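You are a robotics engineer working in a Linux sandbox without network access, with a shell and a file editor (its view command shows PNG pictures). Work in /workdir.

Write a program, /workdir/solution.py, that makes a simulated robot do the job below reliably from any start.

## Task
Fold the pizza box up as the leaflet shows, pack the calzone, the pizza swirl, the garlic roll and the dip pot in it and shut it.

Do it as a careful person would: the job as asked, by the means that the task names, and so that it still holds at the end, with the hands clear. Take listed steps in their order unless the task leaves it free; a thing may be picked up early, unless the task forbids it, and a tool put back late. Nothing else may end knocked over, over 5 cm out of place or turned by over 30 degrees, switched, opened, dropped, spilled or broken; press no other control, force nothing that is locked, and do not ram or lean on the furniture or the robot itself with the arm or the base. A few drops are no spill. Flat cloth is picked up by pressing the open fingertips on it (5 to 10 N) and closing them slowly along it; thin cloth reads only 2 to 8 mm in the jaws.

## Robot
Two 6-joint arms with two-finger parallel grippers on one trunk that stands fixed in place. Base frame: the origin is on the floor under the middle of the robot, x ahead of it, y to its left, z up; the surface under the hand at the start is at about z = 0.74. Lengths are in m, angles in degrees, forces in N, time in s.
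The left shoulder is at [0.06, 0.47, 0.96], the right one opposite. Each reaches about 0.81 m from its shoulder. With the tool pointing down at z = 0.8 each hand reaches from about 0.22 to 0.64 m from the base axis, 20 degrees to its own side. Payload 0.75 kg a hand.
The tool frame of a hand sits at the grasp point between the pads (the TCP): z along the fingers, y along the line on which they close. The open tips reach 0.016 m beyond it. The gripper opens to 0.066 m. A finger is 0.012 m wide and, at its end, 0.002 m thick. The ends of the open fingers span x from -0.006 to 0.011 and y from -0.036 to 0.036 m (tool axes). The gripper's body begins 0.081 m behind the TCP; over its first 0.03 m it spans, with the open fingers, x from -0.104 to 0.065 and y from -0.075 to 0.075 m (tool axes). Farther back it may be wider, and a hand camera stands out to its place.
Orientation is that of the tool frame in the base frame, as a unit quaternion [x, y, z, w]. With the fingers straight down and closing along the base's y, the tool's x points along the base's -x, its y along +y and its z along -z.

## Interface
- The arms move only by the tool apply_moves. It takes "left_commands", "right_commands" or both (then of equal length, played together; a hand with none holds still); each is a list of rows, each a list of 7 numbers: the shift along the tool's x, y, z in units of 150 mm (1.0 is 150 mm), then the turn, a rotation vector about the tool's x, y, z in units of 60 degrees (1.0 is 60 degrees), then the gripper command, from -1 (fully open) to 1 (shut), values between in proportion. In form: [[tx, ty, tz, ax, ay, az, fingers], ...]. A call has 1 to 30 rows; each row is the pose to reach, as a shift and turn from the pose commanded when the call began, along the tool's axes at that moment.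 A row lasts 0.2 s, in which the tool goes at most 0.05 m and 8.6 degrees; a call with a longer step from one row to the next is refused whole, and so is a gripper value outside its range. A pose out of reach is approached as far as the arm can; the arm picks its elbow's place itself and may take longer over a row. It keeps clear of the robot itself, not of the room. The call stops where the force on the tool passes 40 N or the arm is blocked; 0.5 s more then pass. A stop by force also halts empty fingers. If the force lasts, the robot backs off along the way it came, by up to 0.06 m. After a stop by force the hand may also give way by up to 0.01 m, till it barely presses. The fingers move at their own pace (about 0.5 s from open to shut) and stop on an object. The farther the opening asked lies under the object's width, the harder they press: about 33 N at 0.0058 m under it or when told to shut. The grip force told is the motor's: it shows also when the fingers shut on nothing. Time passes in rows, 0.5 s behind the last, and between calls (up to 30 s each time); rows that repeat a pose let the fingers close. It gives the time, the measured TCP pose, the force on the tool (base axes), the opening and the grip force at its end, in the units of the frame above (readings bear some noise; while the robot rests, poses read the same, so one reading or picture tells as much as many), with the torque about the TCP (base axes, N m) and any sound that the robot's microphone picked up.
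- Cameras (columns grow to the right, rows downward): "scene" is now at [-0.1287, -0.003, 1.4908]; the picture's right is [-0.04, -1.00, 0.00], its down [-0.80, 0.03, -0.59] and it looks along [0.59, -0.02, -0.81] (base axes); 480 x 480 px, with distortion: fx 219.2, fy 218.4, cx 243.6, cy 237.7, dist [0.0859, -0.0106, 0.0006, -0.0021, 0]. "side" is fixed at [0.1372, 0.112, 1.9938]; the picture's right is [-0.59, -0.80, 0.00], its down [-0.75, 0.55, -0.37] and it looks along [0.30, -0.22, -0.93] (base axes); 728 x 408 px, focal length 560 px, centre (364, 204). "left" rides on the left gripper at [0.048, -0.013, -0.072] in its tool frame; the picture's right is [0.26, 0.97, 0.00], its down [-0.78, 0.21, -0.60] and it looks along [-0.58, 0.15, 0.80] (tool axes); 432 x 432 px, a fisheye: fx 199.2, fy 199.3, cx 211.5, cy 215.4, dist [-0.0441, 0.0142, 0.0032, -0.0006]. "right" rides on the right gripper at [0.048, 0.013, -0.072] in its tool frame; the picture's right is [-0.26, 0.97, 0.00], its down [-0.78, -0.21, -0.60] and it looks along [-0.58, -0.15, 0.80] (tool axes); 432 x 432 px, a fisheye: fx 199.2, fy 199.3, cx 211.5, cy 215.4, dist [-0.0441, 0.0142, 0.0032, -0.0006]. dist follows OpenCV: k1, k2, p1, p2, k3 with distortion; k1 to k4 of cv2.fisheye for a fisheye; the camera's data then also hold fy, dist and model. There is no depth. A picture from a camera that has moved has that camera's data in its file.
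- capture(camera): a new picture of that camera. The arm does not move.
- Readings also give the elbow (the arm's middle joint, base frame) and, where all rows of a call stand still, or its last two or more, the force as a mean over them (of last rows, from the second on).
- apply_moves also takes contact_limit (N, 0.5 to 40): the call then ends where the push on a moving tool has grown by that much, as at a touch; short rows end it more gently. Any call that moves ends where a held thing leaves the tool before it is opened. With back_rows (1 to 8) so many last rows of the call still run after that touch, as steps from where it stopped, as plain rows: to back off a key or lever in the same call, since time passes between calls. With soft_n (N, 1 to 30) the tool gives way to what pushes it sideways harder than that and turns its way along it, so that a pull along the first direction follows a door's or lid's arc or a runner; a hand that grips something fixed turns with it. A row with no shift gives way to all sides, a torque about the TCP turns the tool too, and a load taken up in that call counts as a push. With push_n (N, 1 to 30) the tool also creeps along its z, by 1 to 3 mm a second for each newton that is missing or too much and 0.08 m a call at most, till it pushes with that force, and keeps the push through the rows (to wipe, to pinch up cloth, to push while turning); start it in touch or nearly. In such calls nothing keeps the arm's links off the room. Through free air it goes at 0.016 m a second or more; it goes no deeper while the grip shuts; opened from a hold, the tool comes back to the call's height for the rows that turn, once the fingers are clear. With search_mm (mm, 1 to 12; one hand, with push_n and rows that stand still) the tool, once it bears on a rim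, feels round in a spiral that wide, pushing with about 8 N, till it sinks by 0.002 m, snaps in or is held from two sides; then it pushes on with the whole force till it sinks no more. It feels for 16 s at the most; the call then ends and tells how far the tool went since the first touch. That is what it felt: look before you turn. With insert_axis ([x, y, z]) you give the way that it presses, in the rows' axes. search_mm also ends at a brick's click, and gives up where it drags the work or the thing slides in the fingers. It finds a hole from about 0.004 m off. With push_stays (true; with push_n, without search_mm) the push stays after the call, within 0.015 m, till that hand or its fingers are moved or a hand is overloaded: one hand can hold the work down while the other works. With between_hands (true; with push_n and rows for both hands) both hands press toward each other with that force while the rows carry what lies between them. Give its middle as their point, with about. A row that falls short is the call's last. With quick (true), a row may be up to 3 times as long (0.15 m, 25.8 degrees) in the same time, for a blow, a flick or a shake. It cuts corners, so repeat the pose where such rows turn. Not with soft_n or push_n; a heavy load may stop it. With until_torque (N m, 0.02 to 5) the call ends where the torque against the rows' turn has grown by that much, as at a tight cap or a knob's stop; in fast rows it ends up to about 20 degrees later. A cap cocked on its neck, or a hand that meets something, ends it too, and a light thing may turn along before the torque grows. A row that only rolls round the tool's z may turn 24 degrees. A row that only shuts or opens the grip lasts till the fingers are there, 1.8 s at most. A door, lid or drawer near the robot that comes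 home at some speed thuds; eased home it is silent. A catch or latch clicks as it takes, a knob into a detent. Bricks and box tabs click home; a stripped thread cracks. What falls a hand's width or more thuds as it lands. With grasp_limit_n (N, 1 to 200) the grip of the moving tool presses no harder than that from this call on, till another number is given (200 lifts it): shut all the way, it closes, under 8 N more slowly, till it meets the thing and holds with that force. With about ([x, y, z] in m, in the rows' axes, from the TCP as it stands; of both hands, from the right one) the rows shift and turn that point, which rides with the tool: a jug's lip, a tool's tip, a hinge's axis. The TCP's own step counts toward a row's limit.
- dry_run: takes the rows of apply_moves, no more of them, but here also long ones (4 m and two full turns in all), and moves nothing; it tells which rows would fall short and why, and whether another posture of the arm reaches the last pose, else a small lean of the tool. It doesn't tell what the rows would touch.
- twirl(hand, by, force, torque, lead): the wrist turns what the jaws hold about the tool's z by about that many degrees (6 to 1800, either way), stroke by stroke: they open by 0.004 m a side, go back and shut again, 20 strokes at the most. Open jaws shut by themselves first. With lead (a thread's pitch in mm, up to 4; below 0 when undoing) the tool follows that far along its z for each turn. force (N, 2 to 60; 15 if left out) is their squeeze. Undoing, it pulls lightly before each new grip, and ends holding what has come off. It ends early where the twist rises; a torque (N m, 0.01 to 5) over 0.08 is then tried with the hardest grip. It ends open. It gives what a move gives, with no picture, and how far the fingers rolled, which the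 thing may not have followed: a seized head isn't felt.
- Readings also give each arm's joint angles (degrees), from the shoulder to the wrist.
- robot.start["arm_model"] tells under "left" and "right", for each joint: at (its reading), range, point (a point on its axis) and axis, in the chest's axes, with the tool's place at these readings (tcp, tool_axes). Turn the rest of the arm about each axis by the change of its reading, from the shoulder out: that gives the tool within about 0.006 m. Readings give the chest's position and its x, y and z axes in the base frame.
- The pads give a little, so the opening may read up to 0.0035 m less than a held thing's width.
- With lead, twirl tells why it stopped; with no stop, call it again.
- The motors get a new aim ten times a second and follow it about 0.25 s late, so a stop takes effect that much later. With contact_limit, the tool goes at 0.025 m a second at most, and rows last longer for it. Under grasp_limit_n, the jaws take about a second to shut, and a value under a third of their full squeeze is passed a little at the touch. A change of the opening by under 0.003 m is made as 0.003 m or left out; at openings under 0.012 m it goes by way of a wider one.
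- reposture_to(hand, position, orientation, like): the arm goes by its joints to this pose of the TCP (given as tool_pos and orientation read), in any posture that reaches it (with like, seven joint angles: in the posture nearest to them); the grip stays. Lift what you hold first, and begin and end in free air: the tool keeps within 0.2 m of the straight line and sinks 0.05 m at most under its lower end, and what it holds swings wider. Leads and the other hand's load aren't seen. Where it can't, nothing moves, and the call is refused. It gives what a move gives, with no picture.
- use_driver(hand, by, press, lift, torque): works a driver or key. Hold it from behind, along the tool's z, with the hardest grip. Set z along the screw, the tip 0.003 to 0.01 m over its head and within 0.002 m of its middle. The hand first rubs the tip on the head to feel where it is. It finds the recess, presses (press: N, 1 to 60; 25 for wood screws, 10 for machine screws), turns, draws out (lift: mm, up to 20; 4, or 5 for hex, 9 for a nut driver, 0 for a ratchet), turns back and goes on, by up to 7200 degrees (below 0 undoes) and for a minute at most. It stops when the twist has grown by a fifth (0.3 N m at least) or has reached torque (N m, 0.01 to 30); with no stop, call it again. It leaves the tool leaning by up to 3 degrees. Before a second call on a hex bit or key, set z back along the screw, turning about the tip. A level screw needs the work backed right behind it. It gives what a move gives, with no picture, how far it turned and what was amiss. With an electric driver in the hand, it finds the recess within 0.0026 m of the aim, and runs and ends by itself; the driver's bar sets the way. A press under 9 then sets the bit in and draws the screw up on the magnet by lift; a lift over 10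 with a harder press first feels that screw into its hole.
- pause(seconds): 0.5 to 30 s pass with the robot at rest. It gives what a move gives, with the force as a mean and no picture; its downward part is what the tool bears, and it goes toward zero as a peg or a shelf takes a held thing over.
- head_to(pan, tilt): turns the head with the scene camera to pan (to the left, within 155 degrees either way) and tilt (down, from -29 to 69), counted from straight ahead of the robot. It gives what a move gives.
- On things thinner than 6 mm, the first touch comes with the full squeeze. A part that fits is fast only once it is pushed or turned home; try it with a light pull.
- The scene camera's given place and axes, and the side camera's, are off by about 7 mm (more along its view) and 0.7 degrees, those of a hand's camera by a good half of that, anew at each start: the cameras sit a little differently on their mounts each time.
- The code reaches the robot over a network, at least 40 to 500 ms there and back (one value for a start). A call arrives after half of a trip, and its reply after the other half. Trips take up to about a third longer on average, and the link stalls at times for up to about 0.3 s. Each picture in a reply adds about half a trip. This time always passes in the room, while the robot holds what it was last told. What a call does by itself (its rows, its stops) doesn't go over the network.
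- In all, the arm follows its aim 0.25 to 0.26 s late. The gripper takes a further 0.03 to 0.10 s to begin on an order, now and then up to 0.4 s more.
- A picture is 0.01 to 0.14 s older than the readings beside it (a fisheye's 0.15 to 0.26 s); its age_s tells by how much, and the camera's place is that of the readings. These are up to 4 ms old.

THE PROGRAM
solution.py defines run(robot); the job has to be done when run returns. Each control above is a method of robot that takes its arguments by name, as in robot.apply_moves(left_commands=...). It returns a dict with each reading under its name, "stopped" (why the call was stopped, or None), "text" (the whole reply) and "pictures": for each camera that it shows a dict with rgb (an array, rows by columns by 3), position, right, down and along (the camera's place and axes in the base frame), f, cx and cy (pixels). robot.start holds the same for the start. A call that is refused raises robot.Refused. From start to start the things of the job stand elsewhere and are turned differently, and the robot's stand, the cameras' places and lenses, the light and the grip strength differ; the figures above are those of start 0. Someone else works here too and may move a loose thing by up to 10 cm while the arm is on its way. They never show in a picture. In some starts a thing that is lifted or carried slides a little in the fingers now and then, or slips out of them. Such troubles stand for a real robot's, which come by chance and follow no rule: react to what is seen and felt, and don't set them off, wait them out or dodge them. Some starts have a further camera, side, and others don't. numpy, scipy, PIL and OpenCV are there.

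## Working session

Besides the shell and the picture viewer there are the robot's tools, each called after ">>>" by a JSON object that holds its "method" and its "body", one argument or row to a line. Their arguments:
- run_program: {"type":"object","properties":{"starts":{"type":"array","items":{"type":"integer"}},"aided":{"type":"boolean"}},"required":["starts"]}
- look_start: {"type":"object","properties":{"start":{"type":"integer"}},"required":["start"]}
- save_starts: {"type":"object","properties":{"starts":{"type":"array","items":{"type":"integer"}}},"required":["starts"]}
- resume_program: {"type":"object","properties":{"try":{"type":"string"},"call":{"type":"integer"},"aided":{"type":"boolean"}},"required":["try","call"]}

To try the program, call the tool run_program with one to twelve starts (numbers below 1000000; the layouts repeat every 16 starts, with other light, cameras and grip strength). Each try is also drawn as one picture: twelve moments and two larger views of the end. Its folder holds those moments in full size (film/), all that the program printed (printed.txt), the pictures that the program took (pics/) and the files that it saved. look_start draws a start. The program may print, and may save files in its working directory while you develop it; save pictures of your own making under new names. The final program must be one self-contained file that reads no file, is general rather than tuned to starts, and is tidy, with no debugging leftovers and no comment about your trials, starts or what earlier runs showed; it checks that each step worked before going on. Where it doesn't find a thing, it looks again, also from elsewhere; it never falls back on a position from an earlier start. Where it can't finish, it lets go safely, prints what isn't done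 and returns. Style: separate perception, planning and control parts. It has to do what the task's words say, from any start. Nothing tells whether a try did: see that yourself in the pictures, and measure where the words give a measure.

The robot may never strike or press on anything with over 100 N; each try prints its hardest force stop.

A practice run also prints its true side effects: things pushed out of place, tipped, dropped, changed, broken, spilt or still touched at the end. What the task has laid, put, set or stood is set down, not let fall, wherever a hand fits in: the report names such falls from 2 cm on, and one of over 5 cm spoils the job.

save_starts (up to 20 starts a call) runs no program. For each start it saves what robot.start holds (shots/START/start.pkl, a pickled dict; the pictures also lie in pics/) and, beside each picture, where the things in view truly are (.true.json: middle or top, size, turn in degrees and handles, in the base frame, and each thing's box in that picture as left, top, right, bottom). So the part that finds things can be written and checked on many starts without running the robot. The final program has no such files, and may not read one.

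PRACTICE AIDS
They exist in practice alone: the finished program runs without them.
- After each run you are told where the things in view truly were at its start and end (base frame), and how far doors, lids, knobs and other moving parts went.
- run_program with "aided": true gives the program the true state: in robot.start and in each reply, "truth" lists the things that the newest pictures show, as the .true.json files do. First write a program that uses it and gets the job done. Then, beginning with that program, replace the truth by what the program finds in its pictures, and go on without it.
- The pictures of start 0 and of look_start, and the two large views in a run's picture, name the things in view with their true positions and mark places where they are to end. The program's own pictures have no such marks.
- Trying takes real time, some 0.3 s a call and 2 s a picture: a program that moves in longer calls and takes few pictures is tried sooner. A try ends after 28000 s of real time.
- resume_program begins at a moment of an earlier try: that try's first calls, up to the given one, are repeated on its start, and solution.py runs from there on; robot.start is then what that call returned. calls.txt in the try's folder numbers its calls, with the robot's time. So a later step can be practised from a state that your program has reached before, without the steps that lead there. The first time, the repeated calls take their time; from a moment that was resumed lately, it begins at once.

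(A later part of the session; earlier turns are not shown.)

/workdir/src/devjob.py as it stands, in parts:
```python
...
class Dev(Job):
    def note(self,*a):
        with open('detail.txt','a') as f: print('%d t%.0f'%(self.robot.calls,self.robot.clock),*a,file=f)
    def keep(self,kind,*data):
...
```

>>> {"method": "run_program", "body": {
  "starts": [144,152,145,146,148,149,151,153,154,156],
  "aided": true
}}

```text
start 144: the program ran to its end; ended at 2070 s after 1022 calls; force stops 0; side effects: none; picture: runs/098_start144/film.png
truly, at the start (base frame, m): pizza box middle [0.423, -0.202, 0.741], turned -170.0 degrees; calzone middle [0.406, 0.088, 0.762], turned -84.0 degrees; pizza box inside top [0.424, -0.204, 0.743], turned -170.0 degrees; pizza swirl middle [0.486, 0.088, 0.76], turned -50.0 degrees; garlic roll middle [0.566, 0.088, 0.762], turned -90.0 degrees; dip pot middle [0.644, 0.089, 0.762], turned -80.0 degrees; pizza box inner wall middle [0.394, -0.03, 0.741], turned to 0.0 degrees (shut 90.0, open 0.0); pizza box right side middle [0.309, -0.221, 0.741], turned to 0.0 degrees (shut 90.0, open 0.0); folded class t-shirt middle [0.526, 0.273, 0.791], turned -90.0 degrees; pizza box wall top middle [0.399, -0.056, 0.741], turned to -0.0 degrees (shut 90.0, open 0.0); cooling board middle [0.526, 0.088, 0.745], turned -90.0 degrees; pizza box right back ear middle [0.33, -0.34, 0.741], turned to 0.0 degrees (shut 90.0, open 0.0); pizza box back wall middle [0.444, -0.321, 0.741], turned to -0.0 degrees (shut 90.0, open 0.0); pizza box right front ear middle [0.289, -0.101, 0.741], turned to -0.0 degrees (shut 90.0, open 0.0); pizza box front wall middle [0.403, -0.083, 0.741], turned to -0.0 degrees (shut 90.0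, open 0.0); folded class t-shirt middle [0.528, 0.28, 0.771], turned -89.0 degrees
truly, at the end (base frame, m): pizza box middle [0.357, -0.084, 0.741], turned -176.0 degrees; calzone middle [0.318, -0.058, 0.755], turned -77.0 degrees; pizza box inside top [0.357, -0.086, 0.743], turned -176.0 degrees; pizza swirl middle [0.391, -0.039, 0.753], turned -85.0 degrees; garlic roll middle [0.397, -0.109, 0.755], turned -124.0 degrees; dip pot middle [0.331, -0.134, 0.755], turned -135.0 degrees; folded class t-shirt middle [0.526, 0.273, 0.791], turned -90.0 degrees; folded class t-shirt middle [0.528, 0.28, 0.771], turned -89.0 degrees; folded class t-shirt middle [0.516, 0.274, 0.75], turned -91.0 degrees; pizza box right back ear middle [0.299, -0.182, 0.766], turned to 90.0 degrees (shut 90.0, open 0.0); pizza box back wall middle [0.364, -0.182, 0.766], turned to 87.5 degrees (shut 90.0, open 0.0); pizza box left back ear middle [0.428, -0.172, 0.765], turned to 90.0 degrees (shut 90.0, open 0.0)
truly, parts that move: pizza box inner wall turns from 90 (shut) to 0 (open) degrees: 0 at the start, 0 to 109.2 on the way, 85.6 at the end; pizza box right side turns from 90 (shut) to 0 (open) degrees: 0 at the start, 0 to 149.2 on the way, 89.7 at the end; pizza box wall top turns from 90 (shut) to 0 (open) degrees: -0 at the start, -0.1 to 98.3 on the way, 93.5 at the end; pizza box right back ear turns from 90 (shut) to 0 (open) degrees: 0 at the start, -33.2 to 163 on the way, 90 at the end; pizza box back wall turns from 90 (shut) to 0 (open) degrees: -0 at the start, -1 to 90.5 on the way, 87.5 at the end; pizza box right front ear turns from 90 (shut) to 0 (open) degrees: -0 at the start, -32.6 to 162.3 on the way, 89.6 at the end; pizza box front wall turns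 from 90 (shut) to 0 (open) degrees: -0 at the start, -2.2 to 90.9 on the way, 89.4 at the end; pizza box left side turns from 90 (shut) to 0 (open) degrees: 0 at the start, 0 to 148.4 on the way, 89.9 at the end
1022 t2069 END shut the lid  | IW=86 nS=90 WT=94 nBE=90 BW=88 nFE=90 FW=89 fS=90 fBE=90 nW=88 LID=93 FL=86 fW=88 fFE=90 box 357 -84 741 yaw 4 tilt 0
wall 1097

start 152: the program ran to its end; ended at 1825 s after 1007 calls; force stops 1, the hardest at 43 N; side effects: none; picture: runs/098_start152/film.png
truly, at the start (base frame, m): pizza box middle [0.319, -0.23, 0.741], turned 171.0 degrees; calzone middle [0.284, 0.087, 0.762], turned -88.0 degrees; pizza box inside top [0.319, -0.232, 0.743], turned 171.0 degrees; pizza swirl middle [0.364, 0.082, 0.76], turned -54.0 degrees; garlic roll middle [0.444, 0.077, 0.762], turned -94.0 degrees; dip pot middle [0.522, 0.073, 0.762], turned -84.0 degrees; pizza box leaflet middle [0.599, -0.313, 0.873], turned -93.0 degrees; pizza box left side middle [0.433, -0.249, 0.741], turned to 0.0 degrees (shut 90.0, open 0.0); pizza box left back ear middle [0.413, -0.368, 0.741], turned to 0.0 degrees (shut 90.0, open 0.0); cooling board middle [0.404, 0.08, 0.745], turned -94.0 degrees; folded class t-shirt middle [0.376, 0.273, 0.791], turned -90.0 degrees; pizza box back wall middle [0.299, -0.349, 0.741], turned to -0.0 degrees (shut 90.0, open 0.0); folded class t-shirt middle [0.378, 0.28, 0.771], turned -89.0 degrees; pizza box left lid wing middle [0.384, -0.484, 0.741], turned to 0.0 degrees (shut 90.0, open 0.0); pizza box left front ear middle [0.453, -0.128, 0.741], turned to -0.0 degrees (shut 90.0, open 0.0); folded class t-shirt middle [0.366, 0.274, 0.75], turned -91.0 degrees
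truly, at the end (base frame, m): pizza box middle [0.336, -0.108, 0.741], turned -172.0 degrees; calzone middle [0.293, -0.087, 0.755], turned -70.0 degrees; pizza box inside top [0.336, -0.109, 0.743], turned -172.0 degrees; pizza swirl middle [0.368, -0.067, 0.753], turned -75.0 degrees; garlic roll middle [0.375, -0.134, 0.755], turned -114.0 degrees; dip pot middle [0.312, -0.163, 0.755], turned -109.0 degrees; folded class t-shirt middle [0.376, 0.273, 0.791], turned -90.0 degrees; folded class t-shirt middle [0.378, 0.28, 0.771], turned -89.0 degrees; folded class t-shirt middle [0.366, 0.274, 0.75], turned -91.0 degrees; pizza box leaflet middle [0.6, -0.313, 0.873], turned -93.0 degrees; pizza box right back ear middle [0.284, -0.209, 0.766], turned to 90.0 degrees (shut 90.0, open 0.0); pizza box back wall middle [0.349, -0.204, 0.766], turned to 87.9 degrees (shut 90.0, open 0.0); pizza box left back ear middle [0.413, -0.191, 0.766], turned to 90.0 degrees (shut 90.0, open 0.0)
truly, parts that move: pizza box left side turns from 90 (shut) to 0 (open) degrees: 0 at the start, 0 to 145.7 on the way, 89.2 at the end; pizza box left back ear turns from 90 (shut) to 0 (open) degrees: 0 at the start, -22.8 to 162 on the way, 90 at the end; pizza box back wall turns from 90 (shut) to 0 (open) degrees: -0 at the start, -1.1 to 90.5 on the way, 87.9 at the end; pizza box left lid wing turns from 90 (shut) to 0 (open) degrees: 0 at the start, 0 to 146.7 on the way, 87.7 at the end; pizza box left front ear turns from 90 (shut) to 0 (open) degrees: -0 at the start, -22.3 to 162.8 on the way, 89.6 at the end; pizza box lid turns from 90 (shut) to 0 (open) degrees: 0 at the start, -0.1 to 92.4 on the way, 92.4 at the end; pizza box front wall turns from 90 (shut) to 0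 (open) degrees: -0 at the start, -3.7 to 90.7 on the way, 89.4 at the end; pizza box lid flap turns from 90 (shut) to 0 (open) degrees: 0 at the start, -39.3 to 126.9 on the way, 87.4 at the end
1007 t1824 END shut the lid  | fS=89 fBE=90 BW=88 fW=88 fFE=90 LID=92 FW=89 FL=87 nW=88 nBE=90 IW=95 WT=84 nFE=90 nS=89 box 336 -108 741 yaw 8 tilt 0
wall 1014

start 145: the program ran to its end; ended at 1909 s after 962 calls; force stops 2, the hardest at 40 N; side effects: calzone was dropped, not set down; calzone was let fall 5 cm into its place; picture: runs/098_start145/film.png
truly, at the start (base frame, m): pizza box middle [0.437, -0.193, 0.741], turned 173.0 degrees; calzone middle [0.313, 0.108, 0.762], turned -78.0 degrees; pizza box inside top [0.437, -0.194, 0.743], turned 173.0 degrees; pizza swirl middle [0.392, 0.116, 0.76], turned -44.0 degrees; garlic roll middle [0.472, 0.125, 0.762], turned -84.0 degrees; dip pot middle [0.549, 0.134, 0.762], turned -74.0 degrees; pizza box right front ear middle [0.338, -0.057, 0.741], turned to -0.0 degrees (shut 90.0, open 0.0); pizza box right side middle [0.322, -0.179, 0.741], turned to 0.0 degrees (shut 90.0, open 0.0); folded class t-shirt middle [0.426, 0.323, 0.791], turned -90.0 degrees; pizza box front wall middle [0.452, -0.073, 0.741], turned to -0.0 degrees (shut 90.0, open 0.0); pizza box wall top middle [0.455, -0.046, 0.741], turned to -0.0 degrees (shut 90.0, open 0.0); cooling board middle [0.432, 0.121, 0.745], turned -84.0 degrees; pizza box inner wall middle [0.459, -0.019, 0.741], turned to 0.0 degrees (shut 90.0, open 0.0); folded class t-shirt middle [0.428, 0.33, 0.771], turned -89.0 degrees; folded class t-shirt middle [0.416, 0.324, 0.75], turned -91.0 degrees; pizza box right back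 ear middle [0.308, -0.298, 0.741], turned to 0.0 degrees (shut 90.0, open 0.0)
truly, at the end (base frame, m): pizza box middle [0.349, -0.083, 0.741], turned -169.0 degrees; calzone middle [0.361, -0.056, 0.762], turned -167.0 degrees; pizza box inside top [0.35, -0.085, 0.743], turned -169.0 degrees; pizza swirl middle [0.392, 0.116, 0.76], turned -44.0 degrees; garlic roll middle [0.472, 0.125, 0.762], turned -84.0 degrees; dip pot middle [0.549, 0.134, 0.762], turned -74.0 degrees; pizza box lid flap middle [0.389, -0.295, 0.942], turned to 74.6 degrees (shut 90.0, open 0.0); pizza box right lid wing middle [0.294, -0.264, 0.862], turned to 87.7 degrees (shut 90.0, open 0.0); pizza box lid middle [0.383, -0.262, 0.85], turned to 20.0 degrees (shut 90.0, open 0.0); folded class t-shirt middle [0.426, 0.323, 0.791], turned -90.0 degrees; folded class t-shirt middle [0.428, 0.33, 0.771], turned -89.0 degrees; pizza box left lid wing middle [0.467, -0.232, 0.862], turned to 86.9 degrees (shut 90.0, open 0.0); folded class t-shirt middle [0.416, 0.324, 0.75], turned -91.0 degrees; pizza box back wall middle [0.371, -0.197, 0.757], turned to 38.7 degrees (shut 90.0, open 0.0); pizza box right back ear middle [0.303, -0.187, 0.766], turned to 89.2 degrees (shut 90.0, open 0.0); pizza box left back ear middle [0.43, -0.163, 0.766], turned to 89.1 degrees (shut 90.0, open 0.0)
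truly, parts that move: pizza box right front ear turns from 90 (shut) to 0 (open) degrees: -0 at the start, -56.3 to 162 on the way, 89.6 at the end; pizza box right side turns from 90 (shut) to 0 (open) degrees: 0 at the start, 0 to 155 on the way, 89.7 at the end; pizza box front wall turns from 90 (shut) to 0 (open) degrees: -0 at the start, -3.4 to 90.6 on the way, 89.4 at the end; pizza box wall top turns from 90 (shut) to 0 (open) degrees: -0 at the start, -0.1 to 98.3 on the way, 92.3 at the end; pizza box inner wall turns from 90 (shut) to 0 (open) degrees: 0 at the start, 0 to 109.7 on the way, 86.9 at the end; pizza box right back ear turns from 90 (shut) to 0 (open) degrees: 0 at the start, -56.8 to 163.8 on the way, 89.2 at the end; pizza box left front ear turns from 90 (shut) to 0 (open) degrees: -0 at the start, -28.5 to 162.9 on the way, 89.6 at the end; pizza box back wall turns from 90 (shut) to 0 (open) degrees: -0 at the start, -1 to 39.4 on the way, 38.7 at the end
LOST 866
FAIL pack the calzone 895 the calzone is not in sight seek
FAIL pack the calzone 927 the calzone is not in sight seek
FAIL pack the calzone 959 the calzone is not in sight seek
962 t1909 END pack the calzone  | nFE=90 nS=90 FW=89 WT=92 IW=87 nBE=89 fFE=90 BW=39 nW=88 FL=75 LID=20 fW=87 fBE=89 fS=90 box 349 -83 741 yaw 11 tilt 0
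wall 1153

start 146: the program ran to its end; ended at 2037 s after 1123 calls; force stops 1, the hardest at 40 N; side effects: none; picture: runs/098_start146/film.png
truly, at the start (base frame, m): pizza box middle [0.405, -0.221, 0.741], turned -179.0 degrees; calzone middle [0.265, 0.125, 0.762], turned -87.0 degrees; pizza box inside top [0.405, -0.222, 0.743], turned -179.0 degrees; pizza swirl middle [0.345, 0.121, 0.76], turned -53.0 degrees; garlic roll middle [0.425, 0.118, 0.762], turned -93.0 degrees; dip pot middle [0.503, 0.114, 0.762], turned -83.0 degrees; pizza box front wall middle [0.402, -0.1, 0.741], turned to -0.0 degrees (shut 90.0, open 0.0); pizza box wall top middle [0.402, -0.073, 0.741], turned to -0.0 degrees (shut 90.0, open 0.0); pizza box right side middle [0.29, -0.224, 0.741], turned to 0.0 degrees (shut 90.0, open 0.0); pizza box right front ear middle [0.287, -0.101, 0.741], turned to -0.0 degrees (shut 90.0, open 0.0); pizza box inner wall middle [0.401, -0.046, 0.741], turned to 0.0 degrees (shut 90.0, open 0.0); cooling board middle [0.385, 0.119, 0.745], turned -93.0 degrees; pizza box left side middle [0.521, -0.218, 0.741], turned to 0.0 degrees (shut 90.0, open 0.0); pizza box left front ear middle [0.518, -0.095, 0.741], turned to -0.0 degrees (shut 90.0, open 0.0); pizza box back wall middle [0.409, -0.342, 0.741], turned to -0.0 degrees (shut 90.0, open 0.0); folded class t-shirt middle [0.426, 0.323, 0.791], turned -90.0 degrees
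truly, at the end (base frame, m): pizza box middle [0.339, -0.082, 0.741], turned -176.0 degrees; calzone middle [0.298, -0.056, 0.755], turned -83.0 degrees; pizza box inside top [0.339, -0.083, 0.743], turned -176.0 degrees; pizza swirl middle [0.372, -0.042, 0.753], turned -78.0 degrees; garlic roll middle [0.378, -0.11, 0.755], turned -134.0 degrees; dip pot middle [0.311, -0.134, 0.755], turned -129.0 degrees; folded class t-shirt middle [0.426, 0.323, 0.791], turned -90.0 degrees; folded class t-shirt middle [0.428, 0.33, 0.771], turned -89.0 degrees; folded class t-shirt middle [0.416, 0.324, 0.75], turned -91.0 degrees; pizza box back wall middle [0.345, -0.179, 0.766], turned to 87.8 degrees (shut 90.0, open 0.0); pizza box right back ear middle [0.28, -0.179, 0.766], turned to 90.1 degrees (shut 90.0, open 0.0); pizza box left back ear middle [0.41, -0.171, 0.766], turned to 89.5 degrees (shut 90.0, open 0.0)
truly, parts that move: pizza box front wall turns from 90 (shut) to 0 (open) degrees: -0 at the start, -1.1 to 90.8 on the way, 89.5 at the end; pizza box wall top turns from 90 (shut) to 0 (open) degrees: -0 at the start, -0.1 to 98.4 on the way, 81 at the end; pizza box right side turns from 90 (shut) to 0 (open) degrees: 0 at the start, 0 to 148.1 on the way, 89.3 at the end; pizza box right front ear turns from 90 (shut) to 0 (open) degrees: -0 at the start, -28 to 162.8 on the way, 89.6 at the end; pizza box inner wall turns from 90 (shut) to 0 (open) degrees: 0 at the start, -0.1 to 109.4 on the way, 98.1 at the end; pizza box left side turns from 90 (shut) to 0 (open) degrees: 0 at the start, 0 to 147.9 on the way, 89.7 at the end; pizza box left front ear turns from 90 (shut) to 0 (open) degrees: -0 at the start, -27.8 to 163.6 on the way, 89.6 at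 the end; pizza box back wall turns from 90 (shut) to 0 (open) degrees: -0 at the start, -1.1 to 90.5 on the way, 87.8 at the end
1123 t2036 END shut the lid  | FW=90 WT=81 nS=89 nFE=90 IW=98 fS=90 fFE=90 BW=88 nBE=90 nW=88 LID=93 FL=87 fW=88 fBE=90 box 339 -82 741 yaw 4 tilt 0
wall 1110

start 148: the program ran to its end; ended at 1888 s after 1025 calls; force stops 0; side effects: none; picture: runs/098_start148/film.png
truly, at the start (base frame, m): pizza box middle [0.343, -0.15, 0.741], turned 168.0 degrees; calzone middle [0.36, 0.154, 0.762], turned -87.0 degrees; pizza box inside top [0.342, -0.152, 0.743], turned 168.0 degrees; pizza swirl middle [0.44, 0.15, 0.76], turned -53.0 degrees; garlic roll middle [0.52, 0.145, 0.762], turned -93.0 degrees; dip pot middle [0.598, 0.141, 0.762], turned -83.0 degrees; pizza box right side middle [0.23, -0.126, 0.741], turned to 0.0 degrees (shut 90.0, open 0.0); pizza box front wall middle [0.368, -0.032, 0.741], turned to -0.0 degrees (shut 90.0, open 0.0); pizza box wall top middle [0.374, -0.006, 0.741], turned to -0.0 degrees (shut 90.0, open 0.0); pizza box left side middle [0.456, -0.175, 0.741], turned to 0.0 degrees (shut 90.0, open 0.0); pizza box back wall middle [0.317, -0.268, 0.741], turned to -0.0 degrees (shut 90.0, open 0.0); pizza box right front ear middle [0.256, -0.006, 0.741], turned to -0.0 degrees (shut 90.0, open 0.0); pizza box inner wall middle [0.38, 0.021, 0.741], turned to 0.0 degrees (shut 90.0, open 0.0); pizza box right back ear middle [0.204, -0.243, 0.741], turned to 0.0 degrees (shut 90.0, open 0.0); pizza box left front ear middle [0.482, -0.055, 0.741], turned to -0.0 degrees (shut 90.0, open 0.0); pizza box left back ear middle [0.43, -0.293, 0.741], turned to 0.0 degrees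 (shut 90.0, open 0.0)
truly, at the end (base frame, m): pizza box middle [0.353, -0.061, 0.741], turned -174.0 degrees; calzone middle [0.314, -0.041, 0.755], turned -78.0 degrees; pizza box inside top [0.353, -0.062, 0.743], turned -174.0 degrees; pizza swirl middle [0.382, -0.015, 0.753], turned -88.0 degrees; garlic roll middle [0.393, -0.087, 0.755], turned -127.0 degrees; dip pot middle [0.331, -0.115, 0.755], turned -121.0 degrees; folded class t-shirt middle [0.426, 0.373, 0.791], turned -90.0 degrees; folded class t-shirt middle [0.428, 0.38, 0.771], turned -89.0 degrees; folded class t-shirt middle [0.416, 0.374, 0.75], turned -91.0 degrees; pizza box right back ear middle [0.299, -0.161, 0.766], turned to 90.0 degrees (shut 90.0, open 0.0); pizza box back wall middle [0.364, -0.157, 0.766], turned to 89.0 degrees (shut 90.0, open 0.0)
truly, parts that move: pizza box right side turns from 90 (shut) to 0 (open) degrees: 0 at the start, 0 to 156.8 on the way, 89.4 at the end; pizza box front wall turns from 90 (shut) to 0 (open) degrees: -0 at the start, -1.3 to 90.7 on the way, 89.4 at the end; pizza box wall top turns from 90 (shut) to 0 (open) degrees: -0 at the start, -0.1 to 98.3 on the way, 91.7 at the end; pizza box left side turns from 90 (shut) to 0 (open) degrees: 0 at the start, 0 to 147.9 on the way, 89.9 at the end; pizza box back wall turns from 90 (shut) to 0 (open) degrees: -0 at the start, -0.7 to 90.5 on the way, 89 at the end; pizza box right front ear turns from 90 (shut) to 0 (open) degrees: -0 at the start, -60.6 to 161.7 on the way, 89.6 at the end; pizza box inner wall turns from 90 (shut) to 0 (open) degrees: 0 at the start, 0 to 102.8 on the way, 87.5 at the end; pizza box right back ear turns from 90 (shut) to 0 (open) degrees: 0 at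 the start, -61 to 159.7 on the way, 90 at the end
1025 t1887 END shut the lid  | nS=89 FW=89 WT=92 fS=90 BW=89 nFE=90 IW=88 nBE=90 fFE=90 fBE=90 FL=89 fW=88 LID=91 nW=88 box 353 -61 741 yaw 6 tilt 0
wall 1030

start 149: the program ran to its end; ended at 2607 s after 1511 calls; force stops 11, the hardest at 53 N; side effects: none; picture: runs/098_start149/film.png
truly, at the start (base frame, m): pizza box middle [0.423, -0.162, 0.741], turned 179.0 degrees; calzone middle [0.254, 0.104, 0.762], turned -80.0 degrees; pizza box inside top [0.423, -0.163, 0.743], turned 179.0 degrees; pizza swirl middle [0.334, 0.11, 0.76], turned -46.0 degrees; garlic roll middle [0.414, 0.116, 0.762], turned -86.0 degrees; dip pot middle [0.492, 0.122, 0.762], turned -76.0 degrees; pizza box right side middle [0.307, -0.16, 0.741], turned to 0.0 degrees (shut 90.0, open 0.0); pizza box front wall middle [0.424, -0.041, 0.741], turned to -0.0 degrees (shut 90.0, open 0.0); pizza box back wall middle [0.421, -0.282, 0.741], turned to -0.0 degrees (shut 90.0, open 0.0); pizza box right front ear middle [0.309, -0.038, 0.741], turned to -0.0 degrees (shut 90.0, open 0.0); pizza box right back ear middle [0.306, -0.281, 0.741], turned to 0.0 degrees (shut 90.0, open 0.0); pizza box wall top middle [0.425, -0.014, 0.741], turned to -0.0 degrees (shut 90.0, open 0.0); pizza box left side middle [0.539, -0.163, 0.741], turned to 0.0 degrees (shut 90.0, open 0.0); cooling board middle [0.374, 0.113, 0.745], turned -86.0 degrees; pizza box inner wall middle [0.425, 0.013, 0.741], turned to 0.0 degrees (shut 90.0, open 0.0); pizza box left front ear middle [0.54, -0.041, 0.741], turned to -0.0 degrees (shut 90.0, open 0.0)
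truly, at the end (base frame, m): pizza box middle [0.33, -0.087, 0.741], turned -172.0 degrees; calzone middle [0.286, -0.067, 0.755], turned -67.0 degrees; pizza box inside top [0.33, -0.089, 0.743], turned -172.0 degrees; pizza swirl middle [0.36, -0.043, 0.753], turned -81.0 degrees; garlic roll middle [0.368, -0.112, 0.755], turned -123.0 degrees; dip pot middle [0.308, -0.14, 0.755], turned -103.0 degrees; folded class t-shirt middle [0.426, 0.323, 0.791], turned -90.0 degrees; folded class t-shirt middle [0.428, 0.33, 0.771], turned -89.0 degrees; folded class t-shirt middle [0.416, 0.324, 0.75], turned -91.0 degrees; pizza box right back ear middle [0.279, -0.189, 0.766], turned to 89.4 degrees (shut 90.0, open 0.0); pizza box back wall middle [0.343, -0.184, 0.766], turned to 87.4 degrees (shut 90.0, open 0.0); pizza box left back ear middle [0.407, -0.171, 0.766], turned to 89.4 degrees (shut 90.0, open 0.0)
truly, parts that move: pizza box right side turns from 90 (shut) to 0 (open) degrees: 0 at the start, 0 to 135 on the way, 89.5 at the end; pizza box front wall turns from 90 (shut) to 0 (open) degrees: -0 at the start, -1.6 to 90.7 on the way, 89.4 at the end; pizza box back wall turns from 90 (shut) to 0 (open) degrees: -0 at the start, -0.8 to 90.5 on the way, 87.4 at the end; pizza box right front ear turns from 90 (shut) to 0 (open) degrees: -0 at the start, -3.7 to 162.2 on the way, 89.6 at the end; pizza box right back ear turns from 90 (shut) to 0 (open) degrees: 0 at the start, -1.7 to 159.6 on the way, 89.4 at the end; pizza box wall top turns from 90 (shut) to 0 (open) degrees: -0 at the start, -0.2 to 98.1 on the way, 92.5 at the end; pizza box left side turns from 90 (shut) to 0 (open) degrees: 0 at the start, 0 to 146.2 on the way, 89.5 at the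 end; pizza box inner wall turns from 90 (shut) to 0 (open) degrees: 0 at the start, -0.2 to 109.3 on the way, 86.6 at the end
FAIL raise the lid 1184 the flap does not come up prise
1511 t2607 END shut the lid  | nS=90 FW=89 BW=87 nFE=90 nBE=89 WT=92 fS=90 IW=87 fFE=90 fBE=89 FL=87 nW=88 LID=93 fW=88 box 330 -87 741 yaw 8 tilt 0
wall 1261

start 151: the program ran to its end; ended at 1906 s after 1042 calls; force stops 1, the hardest at 40 N; side effects: none; picture: runs/098_start151/film.png
truly, at the start (base frame, m): pizza box middle [0.42, -0.207, 0.741], turned 151.0 degrees; calzone middle [0.326, 0.101, 0.762], turned -80.0 degrees; pizza box inside top [0.419, -0.208, 0.743], turned 151.0 degrees; pizza swirl middle [0.406, 0.107, 0.76], turned -46.0 degrees; garlic roll middle [0.486, 0.113, 0.762], turned -86.0 degrees; dip pot middle [0.564, 0.119, 0.762], turned -76.0 degrees; pizza box right side middle [0.318, -0.152, 0.741], turned to 0.0 degrees (shut 90.0, open 0.0); pizza box right front ear middle [0.377, -0.044, 0.741], turned to -0.0 degrees (shut 90.0, open 0.0); folded class t-shirt middle [0.476, 0.323, 0.791], turned -90.0 degrees; cooling board middle [0.446, 0.11, 0.745], turned -86.0 degrees; pizza box right back ear middle [0.261, -0.257, 0.741], turned to 0.0 degrees (shut 90.0, open 0.0); pizza box front wall middle [0.477, -0.101, 0.741], turned to -0.0 degrees (shut 90.0, open 0.0); folded class t-shirt middle [0.478, 0.33, 0.771], turned -89.0 degrees; pizza box wall top middle [0.491, -0.077, 0.741], turned to -0.0 degrees (shut 90.0, open 0.0); folded class t-shirt middle [0.466, 0.324, 0.75], turned -91.0 degrees; pizza box inner wall middle [0.503, -0.053, 0.741], turned to 0.0 degrees (shut 90.0, open 0.0)
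truly, at the end (base frame, m): pizza box middle [0.343, -0.086, 0.741], turned -171.0 degrees; calzone middle [0.302, -0.069, 0.755], turned -73.0 degrees; pizza box inside top [0.344, -0.088, 0.743], turned -171.0 degrees; pizza swirl middle [0.373, -0.041, 0.753], turned -70.0 degrees; garlic roll middle [0.387, -0.111, 0.755], turned -110.0 degrees; dip pot middle [0.321, -0.139, 0.755], turned -107.0 degrees; folded class t-shirt middle [0.476, 0.323, 0.791], turned -90.0 degrees; folded class t-shirt middle [0.478, 0.33, 0.771], turned -89.0 degrees; folded class t-shirt middle [0.466, 0.324, 0.75], turned -91.0 degrees; pizza box back wall middle [0.359, -0.183, 0.766], turned to 87.4 degrees (shut 90.0, open 0.0); pizza box left back ear middle [0.422, -0.168, 0.766], turned to 89.4 degrees (shut 90.0, open 0.0)
truly, parts that move: pizza box right side turns from 90 (shut) to 0 (open) degrees: 0 at the start, 0 to 158.6 on the way, 89.5 at the end; pizza box right front ear turns from 90 (shut) to 0 (open) degrees: -0 at the start, -66.7 to 161.7 on the way, 89.6 at the end; pizza box right back ear turns from 90 (shut) to 0 (open) degrees: 0 at the start, -67.1 to 163.6 on the way, 89.4 at the end; pizza box front wall turns from 90 (shut) to 0 (open) degrees: -0 at the start, -1.6 to 90.6 on the way, 89.4 at the end; pizza box wall top turns from 90 (shut) to 0 (open) degrees: -0 at the start, -0.2 to 98.2 on the way, 91.9 at the end; pizza box inner wall turns from 90 (shut) to 0 (open) degrees: 0 at the start, 0 to 109.5 on the way, 87.2 at the end; pizza box back wall turns from 90 (shut) to 0 (open) degrees: -0 at the start, -1 to 90.5 on the way, 87.4 at the end; pizza box left side turns from 90 (shut) to 0 (open) degrees: 0 at the start, 0 to 154.9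 on the way, 89.9 at the end
1042 t1906 END shut the lid  | nS=90 nFE=90 nBE=89 FW=89 WT=92 IW=87 BW=87 fS=90 fW=88 FL=86 LID=93 nW=88 fBE=89 fFE=90 box 343 -86 741 yaw 9 tilt 0
wall 1027

start 153: the program ran to its end; ended at 1785 s after 1030 calls; force stops 0; side effects: none; picture: runs/098_start153/film.png
truly, at the start (base frame, m): pizza box middle [0.403, -0.21, 0.741], turned 172.0 degrees; calzone middle [0.349, 0.12, 0.762], turned -84.0 degrees; pizza box inside top [0.403, -0.211, 0.743], turned 172.0 degrees; pizza swirl middle [0.429, 0.12, 0.76], turned -50.0 degrees; garlic roll middle [0.509, 0.121, 0.762], turned -90.0 degrees; dip pot middle [0.587, 0.122, 0.762], turned -80.0 degrees; pizza box right front ear middle [0.307, -0.072, 0.741], turned to -0.0 degrees (shut 90.0, open 0.0); pizza box right side middle [0.289, -0.193, 0.741], turned to 0.0 degrees (shut 90.0, open 0.0); pizza box front wall middle [0.421, -0.09, 0.741], turned to -0.0 degrees (shut 90.0, open 0.0); pizza box wall top middle [0.425, -0.063, 0.741], turned to -0.0 degrees (shut 90.0, open 0.0); pizza box inner wall middle [0.429, -0.036, 0.741], turned to 0.0 degrees (shut 90.0, open 0.0); pizza box right back ear middle [0.272, -0.312, 0.741], turned to 0.0 degrees (shut 90.0, open 0.0); pizza box back wall middle [0.386, -0.329, 0.741], turned to -0.0 degrees (shut 90.0, open 0.0); folded class t-shirt middle [0.426, 0.323, 0.791], turned -90.0 degrees; pizza box left front ear middle [0.535, -0.105, 0.741], turned to -0.0 degrees (shut 90.0, open 0.0); pizza box left side middle [0.518, -0.226, 0.741], turned to 0.0 degrees (shut 90.0, open 0.0)
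truly, at the end (base frame, m): pizza box middle [0.34, -0.079, 0.741], turned -171.0 degrees; calzone middle [0.298, -0.067, 0.755], turned -78.0 degrees; pizza box inside top [0.341, -0.081, 0.743], turned -171.0 degrees; pizza swirl middle [0.369, -0.033, 0.753], turned -78.0 degrees; garlic roll middle [0.381, -0.107, 0.755], turned -117.0 degrees; dip pot middle [0.317, -0.131, 0.755], turned -112.0 degrees; folded class t-shirt middle [0.426, 0.323, 0.791], turned -90.0 degrees; folded class t-shirt middle [0.428, 0.33, 0.771], turned -89.0 degrees; folded class t-shirt middle [0.416, 0.324, 0.75], turned -91.0 degrees; pizza box right back ear middle [0.291, -0.181, 0.766], turned to 89.4 degrees (shut 90.0, open 0.0); pizza box back wall middle [0.355, -0.175, 0.766], turned to 87.5 degrees (shut 90.0, open 0.0); pizza box left back ear middle [0.418, -0.161, 0.766], turned to 89.4 degrees (shut 90.0, open 0.0)
truly, parts that move: pizza box right front ear turns from 90 (shut) to 0 (open) degrees: -0 at the start, -27.8 to 163.2 on the way, 89.6 at the end; pizza box right side turns from 90 (shut) to 0 (open) degrees: 0 at the start, 0 to 148.1 on the way, 89.3 at the end; pizza box front wall turns from 90 (shut) to 0 (open) degrees: -0 at the start, -3.4 to 90.7 on the way, 89.5 at the end; pizza box wall top turns from 90 (shut) to 0 (open) degrees: -0 at the start, -0.1 to 98 on the way, 81.2 at the end; pizza box inner wall turns from 90 (shut) to 0 (open) degrees: 0 at the start, 0 to 109.6 on the way, 97.9 at the end; pizza box right back ear turns from 90 (shut) to 0 (open) degrees: 0 at the start, -28.3 to 165.6 on the way, 89.4 at the end; pizza box back wall turns from 90 (shut) to 0 (open) degrees: -0 at the start, -0.9 to 90.5 on the way, 87.5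 at the end; pizza box left front ear turns from 90 (shut) to 0 (open) degrees: -0 at the start, -32.4 to 162 on the way, 89.6 at the end
1030 t1785 END shut the lid  | nFE=90 nS=89 FW=90 WT=81 IW=98 nBE=89 BW=88 fFE=90 fS=90 LID=93 FL=87 nW=88 fW=88 fBE=89 box 340 -79 741 yaw 9 tilt 0
wall 982

start 154: the program ran to its end; ended at 1864 s after 1028 calls; force stops 1, the hardest at 40 N; side effects: none; picture: runs/098_start154/film.png
truly, at the start (base frame, m): pizza box middle [0.366, -0.258, 0.741], turned -176.0 degrees; calzone middle [0.264, 0.057, 0.762], turned -87.0 degrees; pizza box inside top [0.366, -0.259, 0.743], turned -176.0 degrees; pizza swirl middle [0.344, 0.053, 0.76], turned -53.0 degrees; garlic roll middle [0.424, 0.05, 0.762], turned -93.0 degrees; dip pot middle [0.501, 0.046, 0.762], turned -83.0 degrees; pizza box front wall middle [0.359, -0.137, 0.741], turned to -0.0 degrees (shut 90.0, open 0.0); cooling board middle [0.384, 0.052, 0.745], turned -93.0 degrees; pizza box wall top middle [0.357, -0.11, 0.741], turned to -0.0 degrees (shut 90.0, open 0.0); folded class t-shirt middle [0.376, 0.273, 0.791], turned -90.0 degrees; pizza box right side middle [0.251, -0.265, 0.741], turned to 0.0 degrees (shut 90.0, open 0.0); pizza box left side middle [0.482, -0.25, 0.741], turned to 0.0 degrees (shut 90.0, open 0.0); pizza box inner wall middle [0.355, -0.083, 0.741], turned to 0.0 degrees (shut 90.0, open 0.0); pizza box right front ear middle [0.243, -0.143, 0.741], turned to -0.0 degrees (shut 90.0, open 0.0); pizza box left front ear middle [0.474, -0.128, 0.741], turned to -0.0 degrees (shut 90.0, open 0.0); folded class t-shirt middle [0.378, 0.28, 0.771], turned -89.0 degrees
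truly, at the end (base frame, m): pizza box middle [0.311, -0.113, 0.741], turned -177.0 degrees; calzone middle [0.271, -0.089, 0.755], turned -75.0 degrees; pizza box inside top [0.311, -0.115, 0.743], turned -177.0 degrees; pizza swirl middle [0.345, -0.072, 0.753], turned -75.0 degrees; garlic roll middle [0.349, -0.138, 0.755], turned -117.0 degrees; dip pot middle [0.285, -0.167, 0.755], turned -112.0 degrees; folded class t-shirt middle [0.376, 0.273, 0.791], turned -90.0 degrees; folded class t-shirt middle [0.378, 0.28, 0.771], turned -89.0 degrees; folded class t-shirt middle [0.366, 0.274, 0.75], turned -91.0 degrees; pizza box leaflet middle [0.614, -0.323, 0.873], turned -85.0 degrees; pizza box back wall middle [0.316, -0.211, 0.766], turned to 87.3 degrees (shut 90.0, open 0.0); pizza box right back ear middle [0.251, -0.21, 0.766], turned to 90.0 degrees (shut 90.0, open 0.0); pizza box left back ear middle [0.381, -0.202, 0.766], turned to 90.0 degrees (shut 90.0, open 0.0); pizza box lid middle [0.311, -0.12, 0.791], turned to 91.5 degrees (shut 90.0, open 0.0)
truly, parts that move: pizza box front wall turns from 90 (shut) to 0 (open) degrees: -0 at the start, -3.5 to 90.7 on the way, 89.4 at the end; pizza box wall top turns from 90 (shut) to 0 (open) degrees: -0 at the start, -0.1 to 97.9 on the way, 91.8 at the end; pizza box right side turns from 90 (shut) to 0 (open) degrees: 0 at the start, 0 to 150.9 on the way, 89.4 at the end; pizza box left side turns from 90 (shut) to 0 (open) degrees: 0 at the start, 0 to 145.7 on the way, 89.8 at the end; pizza box inner wall turns from 90 (shut) to 0 (open) degrees: 0 at the start, 0 to 108.9 on the way, 87.4 at the end; pizza box right front ear turns from 90 (shut) to 0 (open) degrees: -0 at the start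, -39.7 to 162.3 on the way, 89.6 at the end; pizza box left front ear turns from 90 (shut) to 0 (open) degrees: -0 at the start, -22.2 to 162.4 on the way, 89.6 at the end; pizza box back wall turns from 90 (shut) to 0 (open) degrees: -0 at the start, -1.1 to 90.5 on the way, 87.3 at the end
1028 t1863 END shut the lid  | FW=89 WT=92 nS=89 fS=90 IW=87 nFE=90 fFE=90 BW=87 LID=92 nW=88 FL=88 nBE=90 fW=88 fBE=90 box 311 -113 741 yaw 3 tilt 0
wall 1054

start 156: the program ran to its end; ended at 1881 s after 1006 calls; force stops 1, the hardest at 43 N; side effects: none; picture: runs/098_start156/film.png
truly, at the start (base frame, m): pizza box middle [0.434, -0.255, 0.741], turned 166.0 degrees; calzone middle [0.354, 0.08, 0.762], turned -82.0 degrees; pizza box inside top [0.434, -0.257, 0.743], turned 166.0 degrees; pizza swirl middle [0.434, 0.082, 0.76], turned -48.0 degrees; garlic roll middle [0.514, 0.085, 0.762], turned -88.0 degrees; dip pot middle [0.592, 0.087, 0.762], turned -78.0 degrees; cooling board middle [0.474, 0.083, 0.745], turned -88.0 degrees; pizza box back wall middle [0.405, -0.373, 0.741], turned to -0.0 degrees (shut 90.0, open 0.0); pizza box left side middle [0.546, -0.283, 0.741], turned to 0.0 degrees (shut 90.0, open 0.0); pizza box right side middle [0.322, -0.227, 0.741], turned to 0.0 degrees (shut 90.0, open 0.0); pizza box left back ear middle [0.517, -0.4, 0.741], turned to 0.0 degrees (shut 90.0, open 0.0); pizza box right front ear middle [0.352, -0.109, 0.741], turned to -0.0 degrees (shut 90.0, open 0.0); pizza box right back ear middle [0.293, -0.344, 0.741], turned to 0.0 degrees (shut 90.0, open 0.0); folded class t-shirt middle [0.476, 0.273, 0.791], turned -90.0 degrees; pizza box inner wall middle [0.477, -0.086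, 0.741], turned to 0.0 degrees (shut 90.0, open 0.0); pizza box front wall middle [0.464, -0.138, 0.741], turned to -0.0 degrees (shut 90.0, open 0.0)
truly, at the end (base frame, m): pizza box middle [0.326, -0.104, 0.741], turned -171.0 degrees; calzone middle [0.283, -0.085, 0.755], turned -70.0 degrees; pizza box inside top [0.326, -0.105, 0.743], turned -171.0 degrees; pizza swirl middle [0.356, -0.062, 0.753], turned -73.0 degrees; garlic roll middle [0.367, -0.127, 0.755], turned -113.0 degrees; dip pot middle [0.304, -0.159, 0.755], turned -107.0 degrees; folded class t-shirt middle [0.476, 0.273, 0.791], turned -90.0 degrees; folded class t-shirt middle [0.478, 0.28, 0.771], turned -89.0 degrees; folded class t-shirt middle [0.466, 0.274, 0.75], turned -91.0 degrees; pizza box back wall middle [0.341, -0.2, 0.766], turned to 87.5 degrees (shut 90.0, open 0.0); pizza box right back ear middle [0.276, -0.206, 0.766], turned to 90.0 degrees (shut 90.0, open 0.0); pizza box left back ear middle [0.404, -0.186, 0.766], turned to 90.0 degrees (shut 90.0, open 0.0)
truly, parts that move: pizza box back wall turns from 90 (shut) to 0 (open) degrees: -0 at the start, -0.8 to 90.5 on the way, 87.5 at the end; pizza box left side turns from 90 (shut) to 0 (open) degrees: 0 at the start, 0 to 147.9 on the way, 89.5 at the end; pizza box right side turns from 90 (shut) to 0 (open) degrees: 0 at the start, 0 to 151 on the way, 89.5 at the end; pizza box left back ear turns from 90 (shut) to 0 (open) degrees: 0 at the start, -27.8 to 162.9 on the way, 90 at the end; pizza box right front ear turns from 90 (shut) to 0 (open) degrees: -0 at the start, -40 to 161.8 on the way, 89.6 at the end; pizza box right back ear turns from 90 (shut) to 0 (open) degrees: 0 at the start,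 -40.6 to 163.8 on the way, 90 at the end; pizza box inner wall turns from 90 (shut) to 0 (open) degrees: 0 at the start, 0 to 109.1 on the way, 86.8 at the end; pizza box front wall turns from 90 (shut) to 0 (open) degrees: -0 at the start, -1.7 to 90.7 on the way, 89.4 at the end
1006 t1880 END shut the lid  | BW=88 fS=90 nS=90 fBE=90 nFE=90 nBE=90 IW=87 FW=89 LID=93 WT=92 nW=88 FL=87 fW=88 fFE=90 box 326 -104 741 yaw 9 tilt 0
wall 1038
```

```bash
cd /workdir; grep -n "STOP\|FAIL" runs/098_*/detail.txt | cut -d/ -f2- | cut -c1-150 | sed 's/detail.txt//; s/stopped in row//; s/the commanded pose.*//' | grep -v "held thing"; sed -n '/done turn in the flap/,$p' runs/098_start145/detail.txt | cut -c1-170 | head -24; python dev/log.py 098_start145 852 868 X
```

```text
098_start145/:65:591 STOP  1 (right hand): the force on the tool passed its limit at 40 N (the readings are from after the
098_start145/:69:622 STOP  1 (right hand): the force on the tool passed its limit at 40 N (the readings are from after the
098_start145/:118:895 t1725 FAIL pack the calzone the calzone is not in sight ['pack', 'seek'] nFE=90 nS=90 FW=89 WT=92 IW=87 nBE=89 fFE=90 
098_start145/:129:927 t1812 FAIL pack the calzone the calzone is not in sight ['pack', 'seek'] nFE=90 nS=90 FW=89 WT=92 IW=87 nBE=89 fFE=90 
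098_start145/:140:959 t1897 FAIL pack the calzone the calzone is not in sight ['pack', 'seek'] nFE=90 nS=90 FW=89 WT=92 IW=87 nBE=89 fFE=90 
098_start146/:28:317 STOP  1 (right hand): the force on the tool passed its limit at 40 N (the readings are from after the
098_start149/:9:133 STOP  2 (right hand): the force on the tool passed its limit at 40 N (the readings are from after the
098_start149/:31:329 STOP  2 (right hand): the force on the tool passed its limit at 40 N (the readings are from after the
098_start149/:35:360 STOP  1 (right hand): the force on the tool passed its limit at 40 N (the readings are from after the
098_start149/:89:793 STOP  2 (right hand): the force on the tool passed its limit at 40 N (the readings are from after the
098_start149/:93:823 STOP  1 (right hand): the force on the tool passed its limit at 53 N (the readings are from after the
098_start149/:97:853 STOP  2 (right hand): the force on the tool passed its limit at 41 N (the readings are from after the
098_start149/:101:883 STOP  1 (right hand): the force on the tool passed its limit at 40 N (the readings are from after the
098_start149/:105:912 STOP  1 (right hand): the force on the tool passed its limit at 40 N (the readings are from after the
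098_start149/:109:942 STOP  2 (right hand): the force on the tool passed its limit at 40 N (the readings are from after the
098_start149/:113:971 STOP  2 (right hand): the force on the tool passed its limit at 40 N (the readings are from after the
098_start149/:117:1002 STOP  2 (right hand): the force on the tool passed its limit at 40 N (the readings are from after the
098_start149/:139:1184 t2008 FAIL raise the lid the flap does not come up ['raise_lid', 'prise'] nS=90 FW=89 nFE=90 nBE=84 WT=93 fS=90 IW=86
098_start151/:67:614 STOP  1 (right hand): the force on the tool passed its limit at 40 N (the readings are from after the
098_start152/:68:601 STOP  2 (right hand): the force on the tool passed its limit at 43 N (the readings are from after the
098_start154/:68:617 STOP  2 (right hand): the force on the tool passed its limit at 40 N (the readings are from after the
098_start156/:68:635 STOP  1 (right hand): the force on the tool passed its limit at 43 N (the readings are from after the
822 t1568 done turn in the flap
822 t1568 station Packing [ 346.4 -154.9   14.3] -> [346. -87.  10.]
826 t1580 look 1 at [ 351. -161.   15.] moved [ 4.6 -6.1  0.7] err [-4.3 -1.2 -1. ] 
843 t1610 look 1 at [349.  -83.   10.8] moved [3.  4.  0.8] err [-1.3 -0.9 -0.2] 
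845 t1612 foods
848 t1617 foods piz [394. 116. 750.] e2 cal [312. 108. 750.] e1 gar [472. 123. 750.] e2
851 t1627 foods piz [395. 114. 750.] e4 cal [312. 108. 750.] e1
857 t1635 ready calzone True off 1
863 STOP stopped in row 6 (left hand): the held thing left the tool; the commanded pose is now the measured one
869 t1656 look 1 at [349.  -83.   10.8] moved [1.3 0.9 0.2] err [-1.1 -0.8 -0.3] 
871 t1657 foods
874 t1662 foods piz [392. 116. 750.] e1 gar [472. 123. 750.] e2
877 t1671 foods piz [393. 116. 750.] e1 gar [472. 126. 750.] e1 dip [548. 132. 750.] e2
880 t1680 foods piz [392. 116. 750.] e1 gar [470. 124. 750.] e2 dip [542. 130. 750.] e8
883 t1688 foods piz [391. 113. 750.] e3
886 t1698 foods piz [383. 117. 750.] e9
889 t1707 foods gar [472. 126. 750.] e1 dip [551. 136. 750.] e3
892 t1716 foods piz [393. 114. 750.] e2 dip [552. 132. 750.] e4 gar [473. 127. 750.] e2
895 t1725 foods gar [473. 124. 750.] e1 piz [397. 115. 750.] e5
895 t1725 FAIL pack the calzone the calzone is not in sight ['pack', 'seek'] nFE=90 nS=90 FW=89 WT=92 IW=87 nBE=89 fFE=90 BW=39 nW=88 FL=75 LID=20 fW=87 fBE=89 fS=90 box 
901 t1742 look 1 at [349.  -83.   10.8] moved [1.1 0.8 0.3] err [-1.2 -0.9 -0.2] 
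903 t1744 foods
906 t1749 foods piz [392. 116. 750.] e1 gar [471. 124. 750.] e1
909 t1758 foods piz [392. 116. 750.] e1 gar [472. 126. 750.] e1 dip [548. 132. 750.] e2
852 l1 323,133,123 F6,-7,-2 w66/0 c0,3,5 box=349,-83,741,y11,t0 
853 l4 322,122,69 F-2,4,4 w66/0 c-4,0,-2 
854 l2 319,123,69 F-0,0,0 w66/0 c-4,-1,1 
855 l2 320,120,69 F-1,3,2 w66/0 c-2,-1,1 
856 pause0.5 
858 l4 318,110,36 F-6,6,4 w66/0 c-2,-1,0 
859 l2 318,109,36 F6,-5,-6 w66/0 c-3,1,7 
860 l2 315,109,37 F6,-8,-7 w66/0 c1,4,6 
861 l10 314,111,37 F4,-5,-2 w43/3 c2,2,6 
862 l5 314,113,92 F-1,0,-6 w43/2 c5,-2,11 
863 l6 311,-59,92 F1,-2,-1 w14/0 c0,0,0 STOP
864 l1 312,-59,92 F0,1,0 w0/10 c-3,-3,1 
865 l5 312,-59,92 F-2,4,0 w50/0 c-2,-2,1 
866 l7 310,-58,175 F1,1,-6 w50/0 c-1,-4,15 
867 l2 338,-8,152 F10,-15,-2 w66/0 c1,3,8 
868 pause0.5 
```

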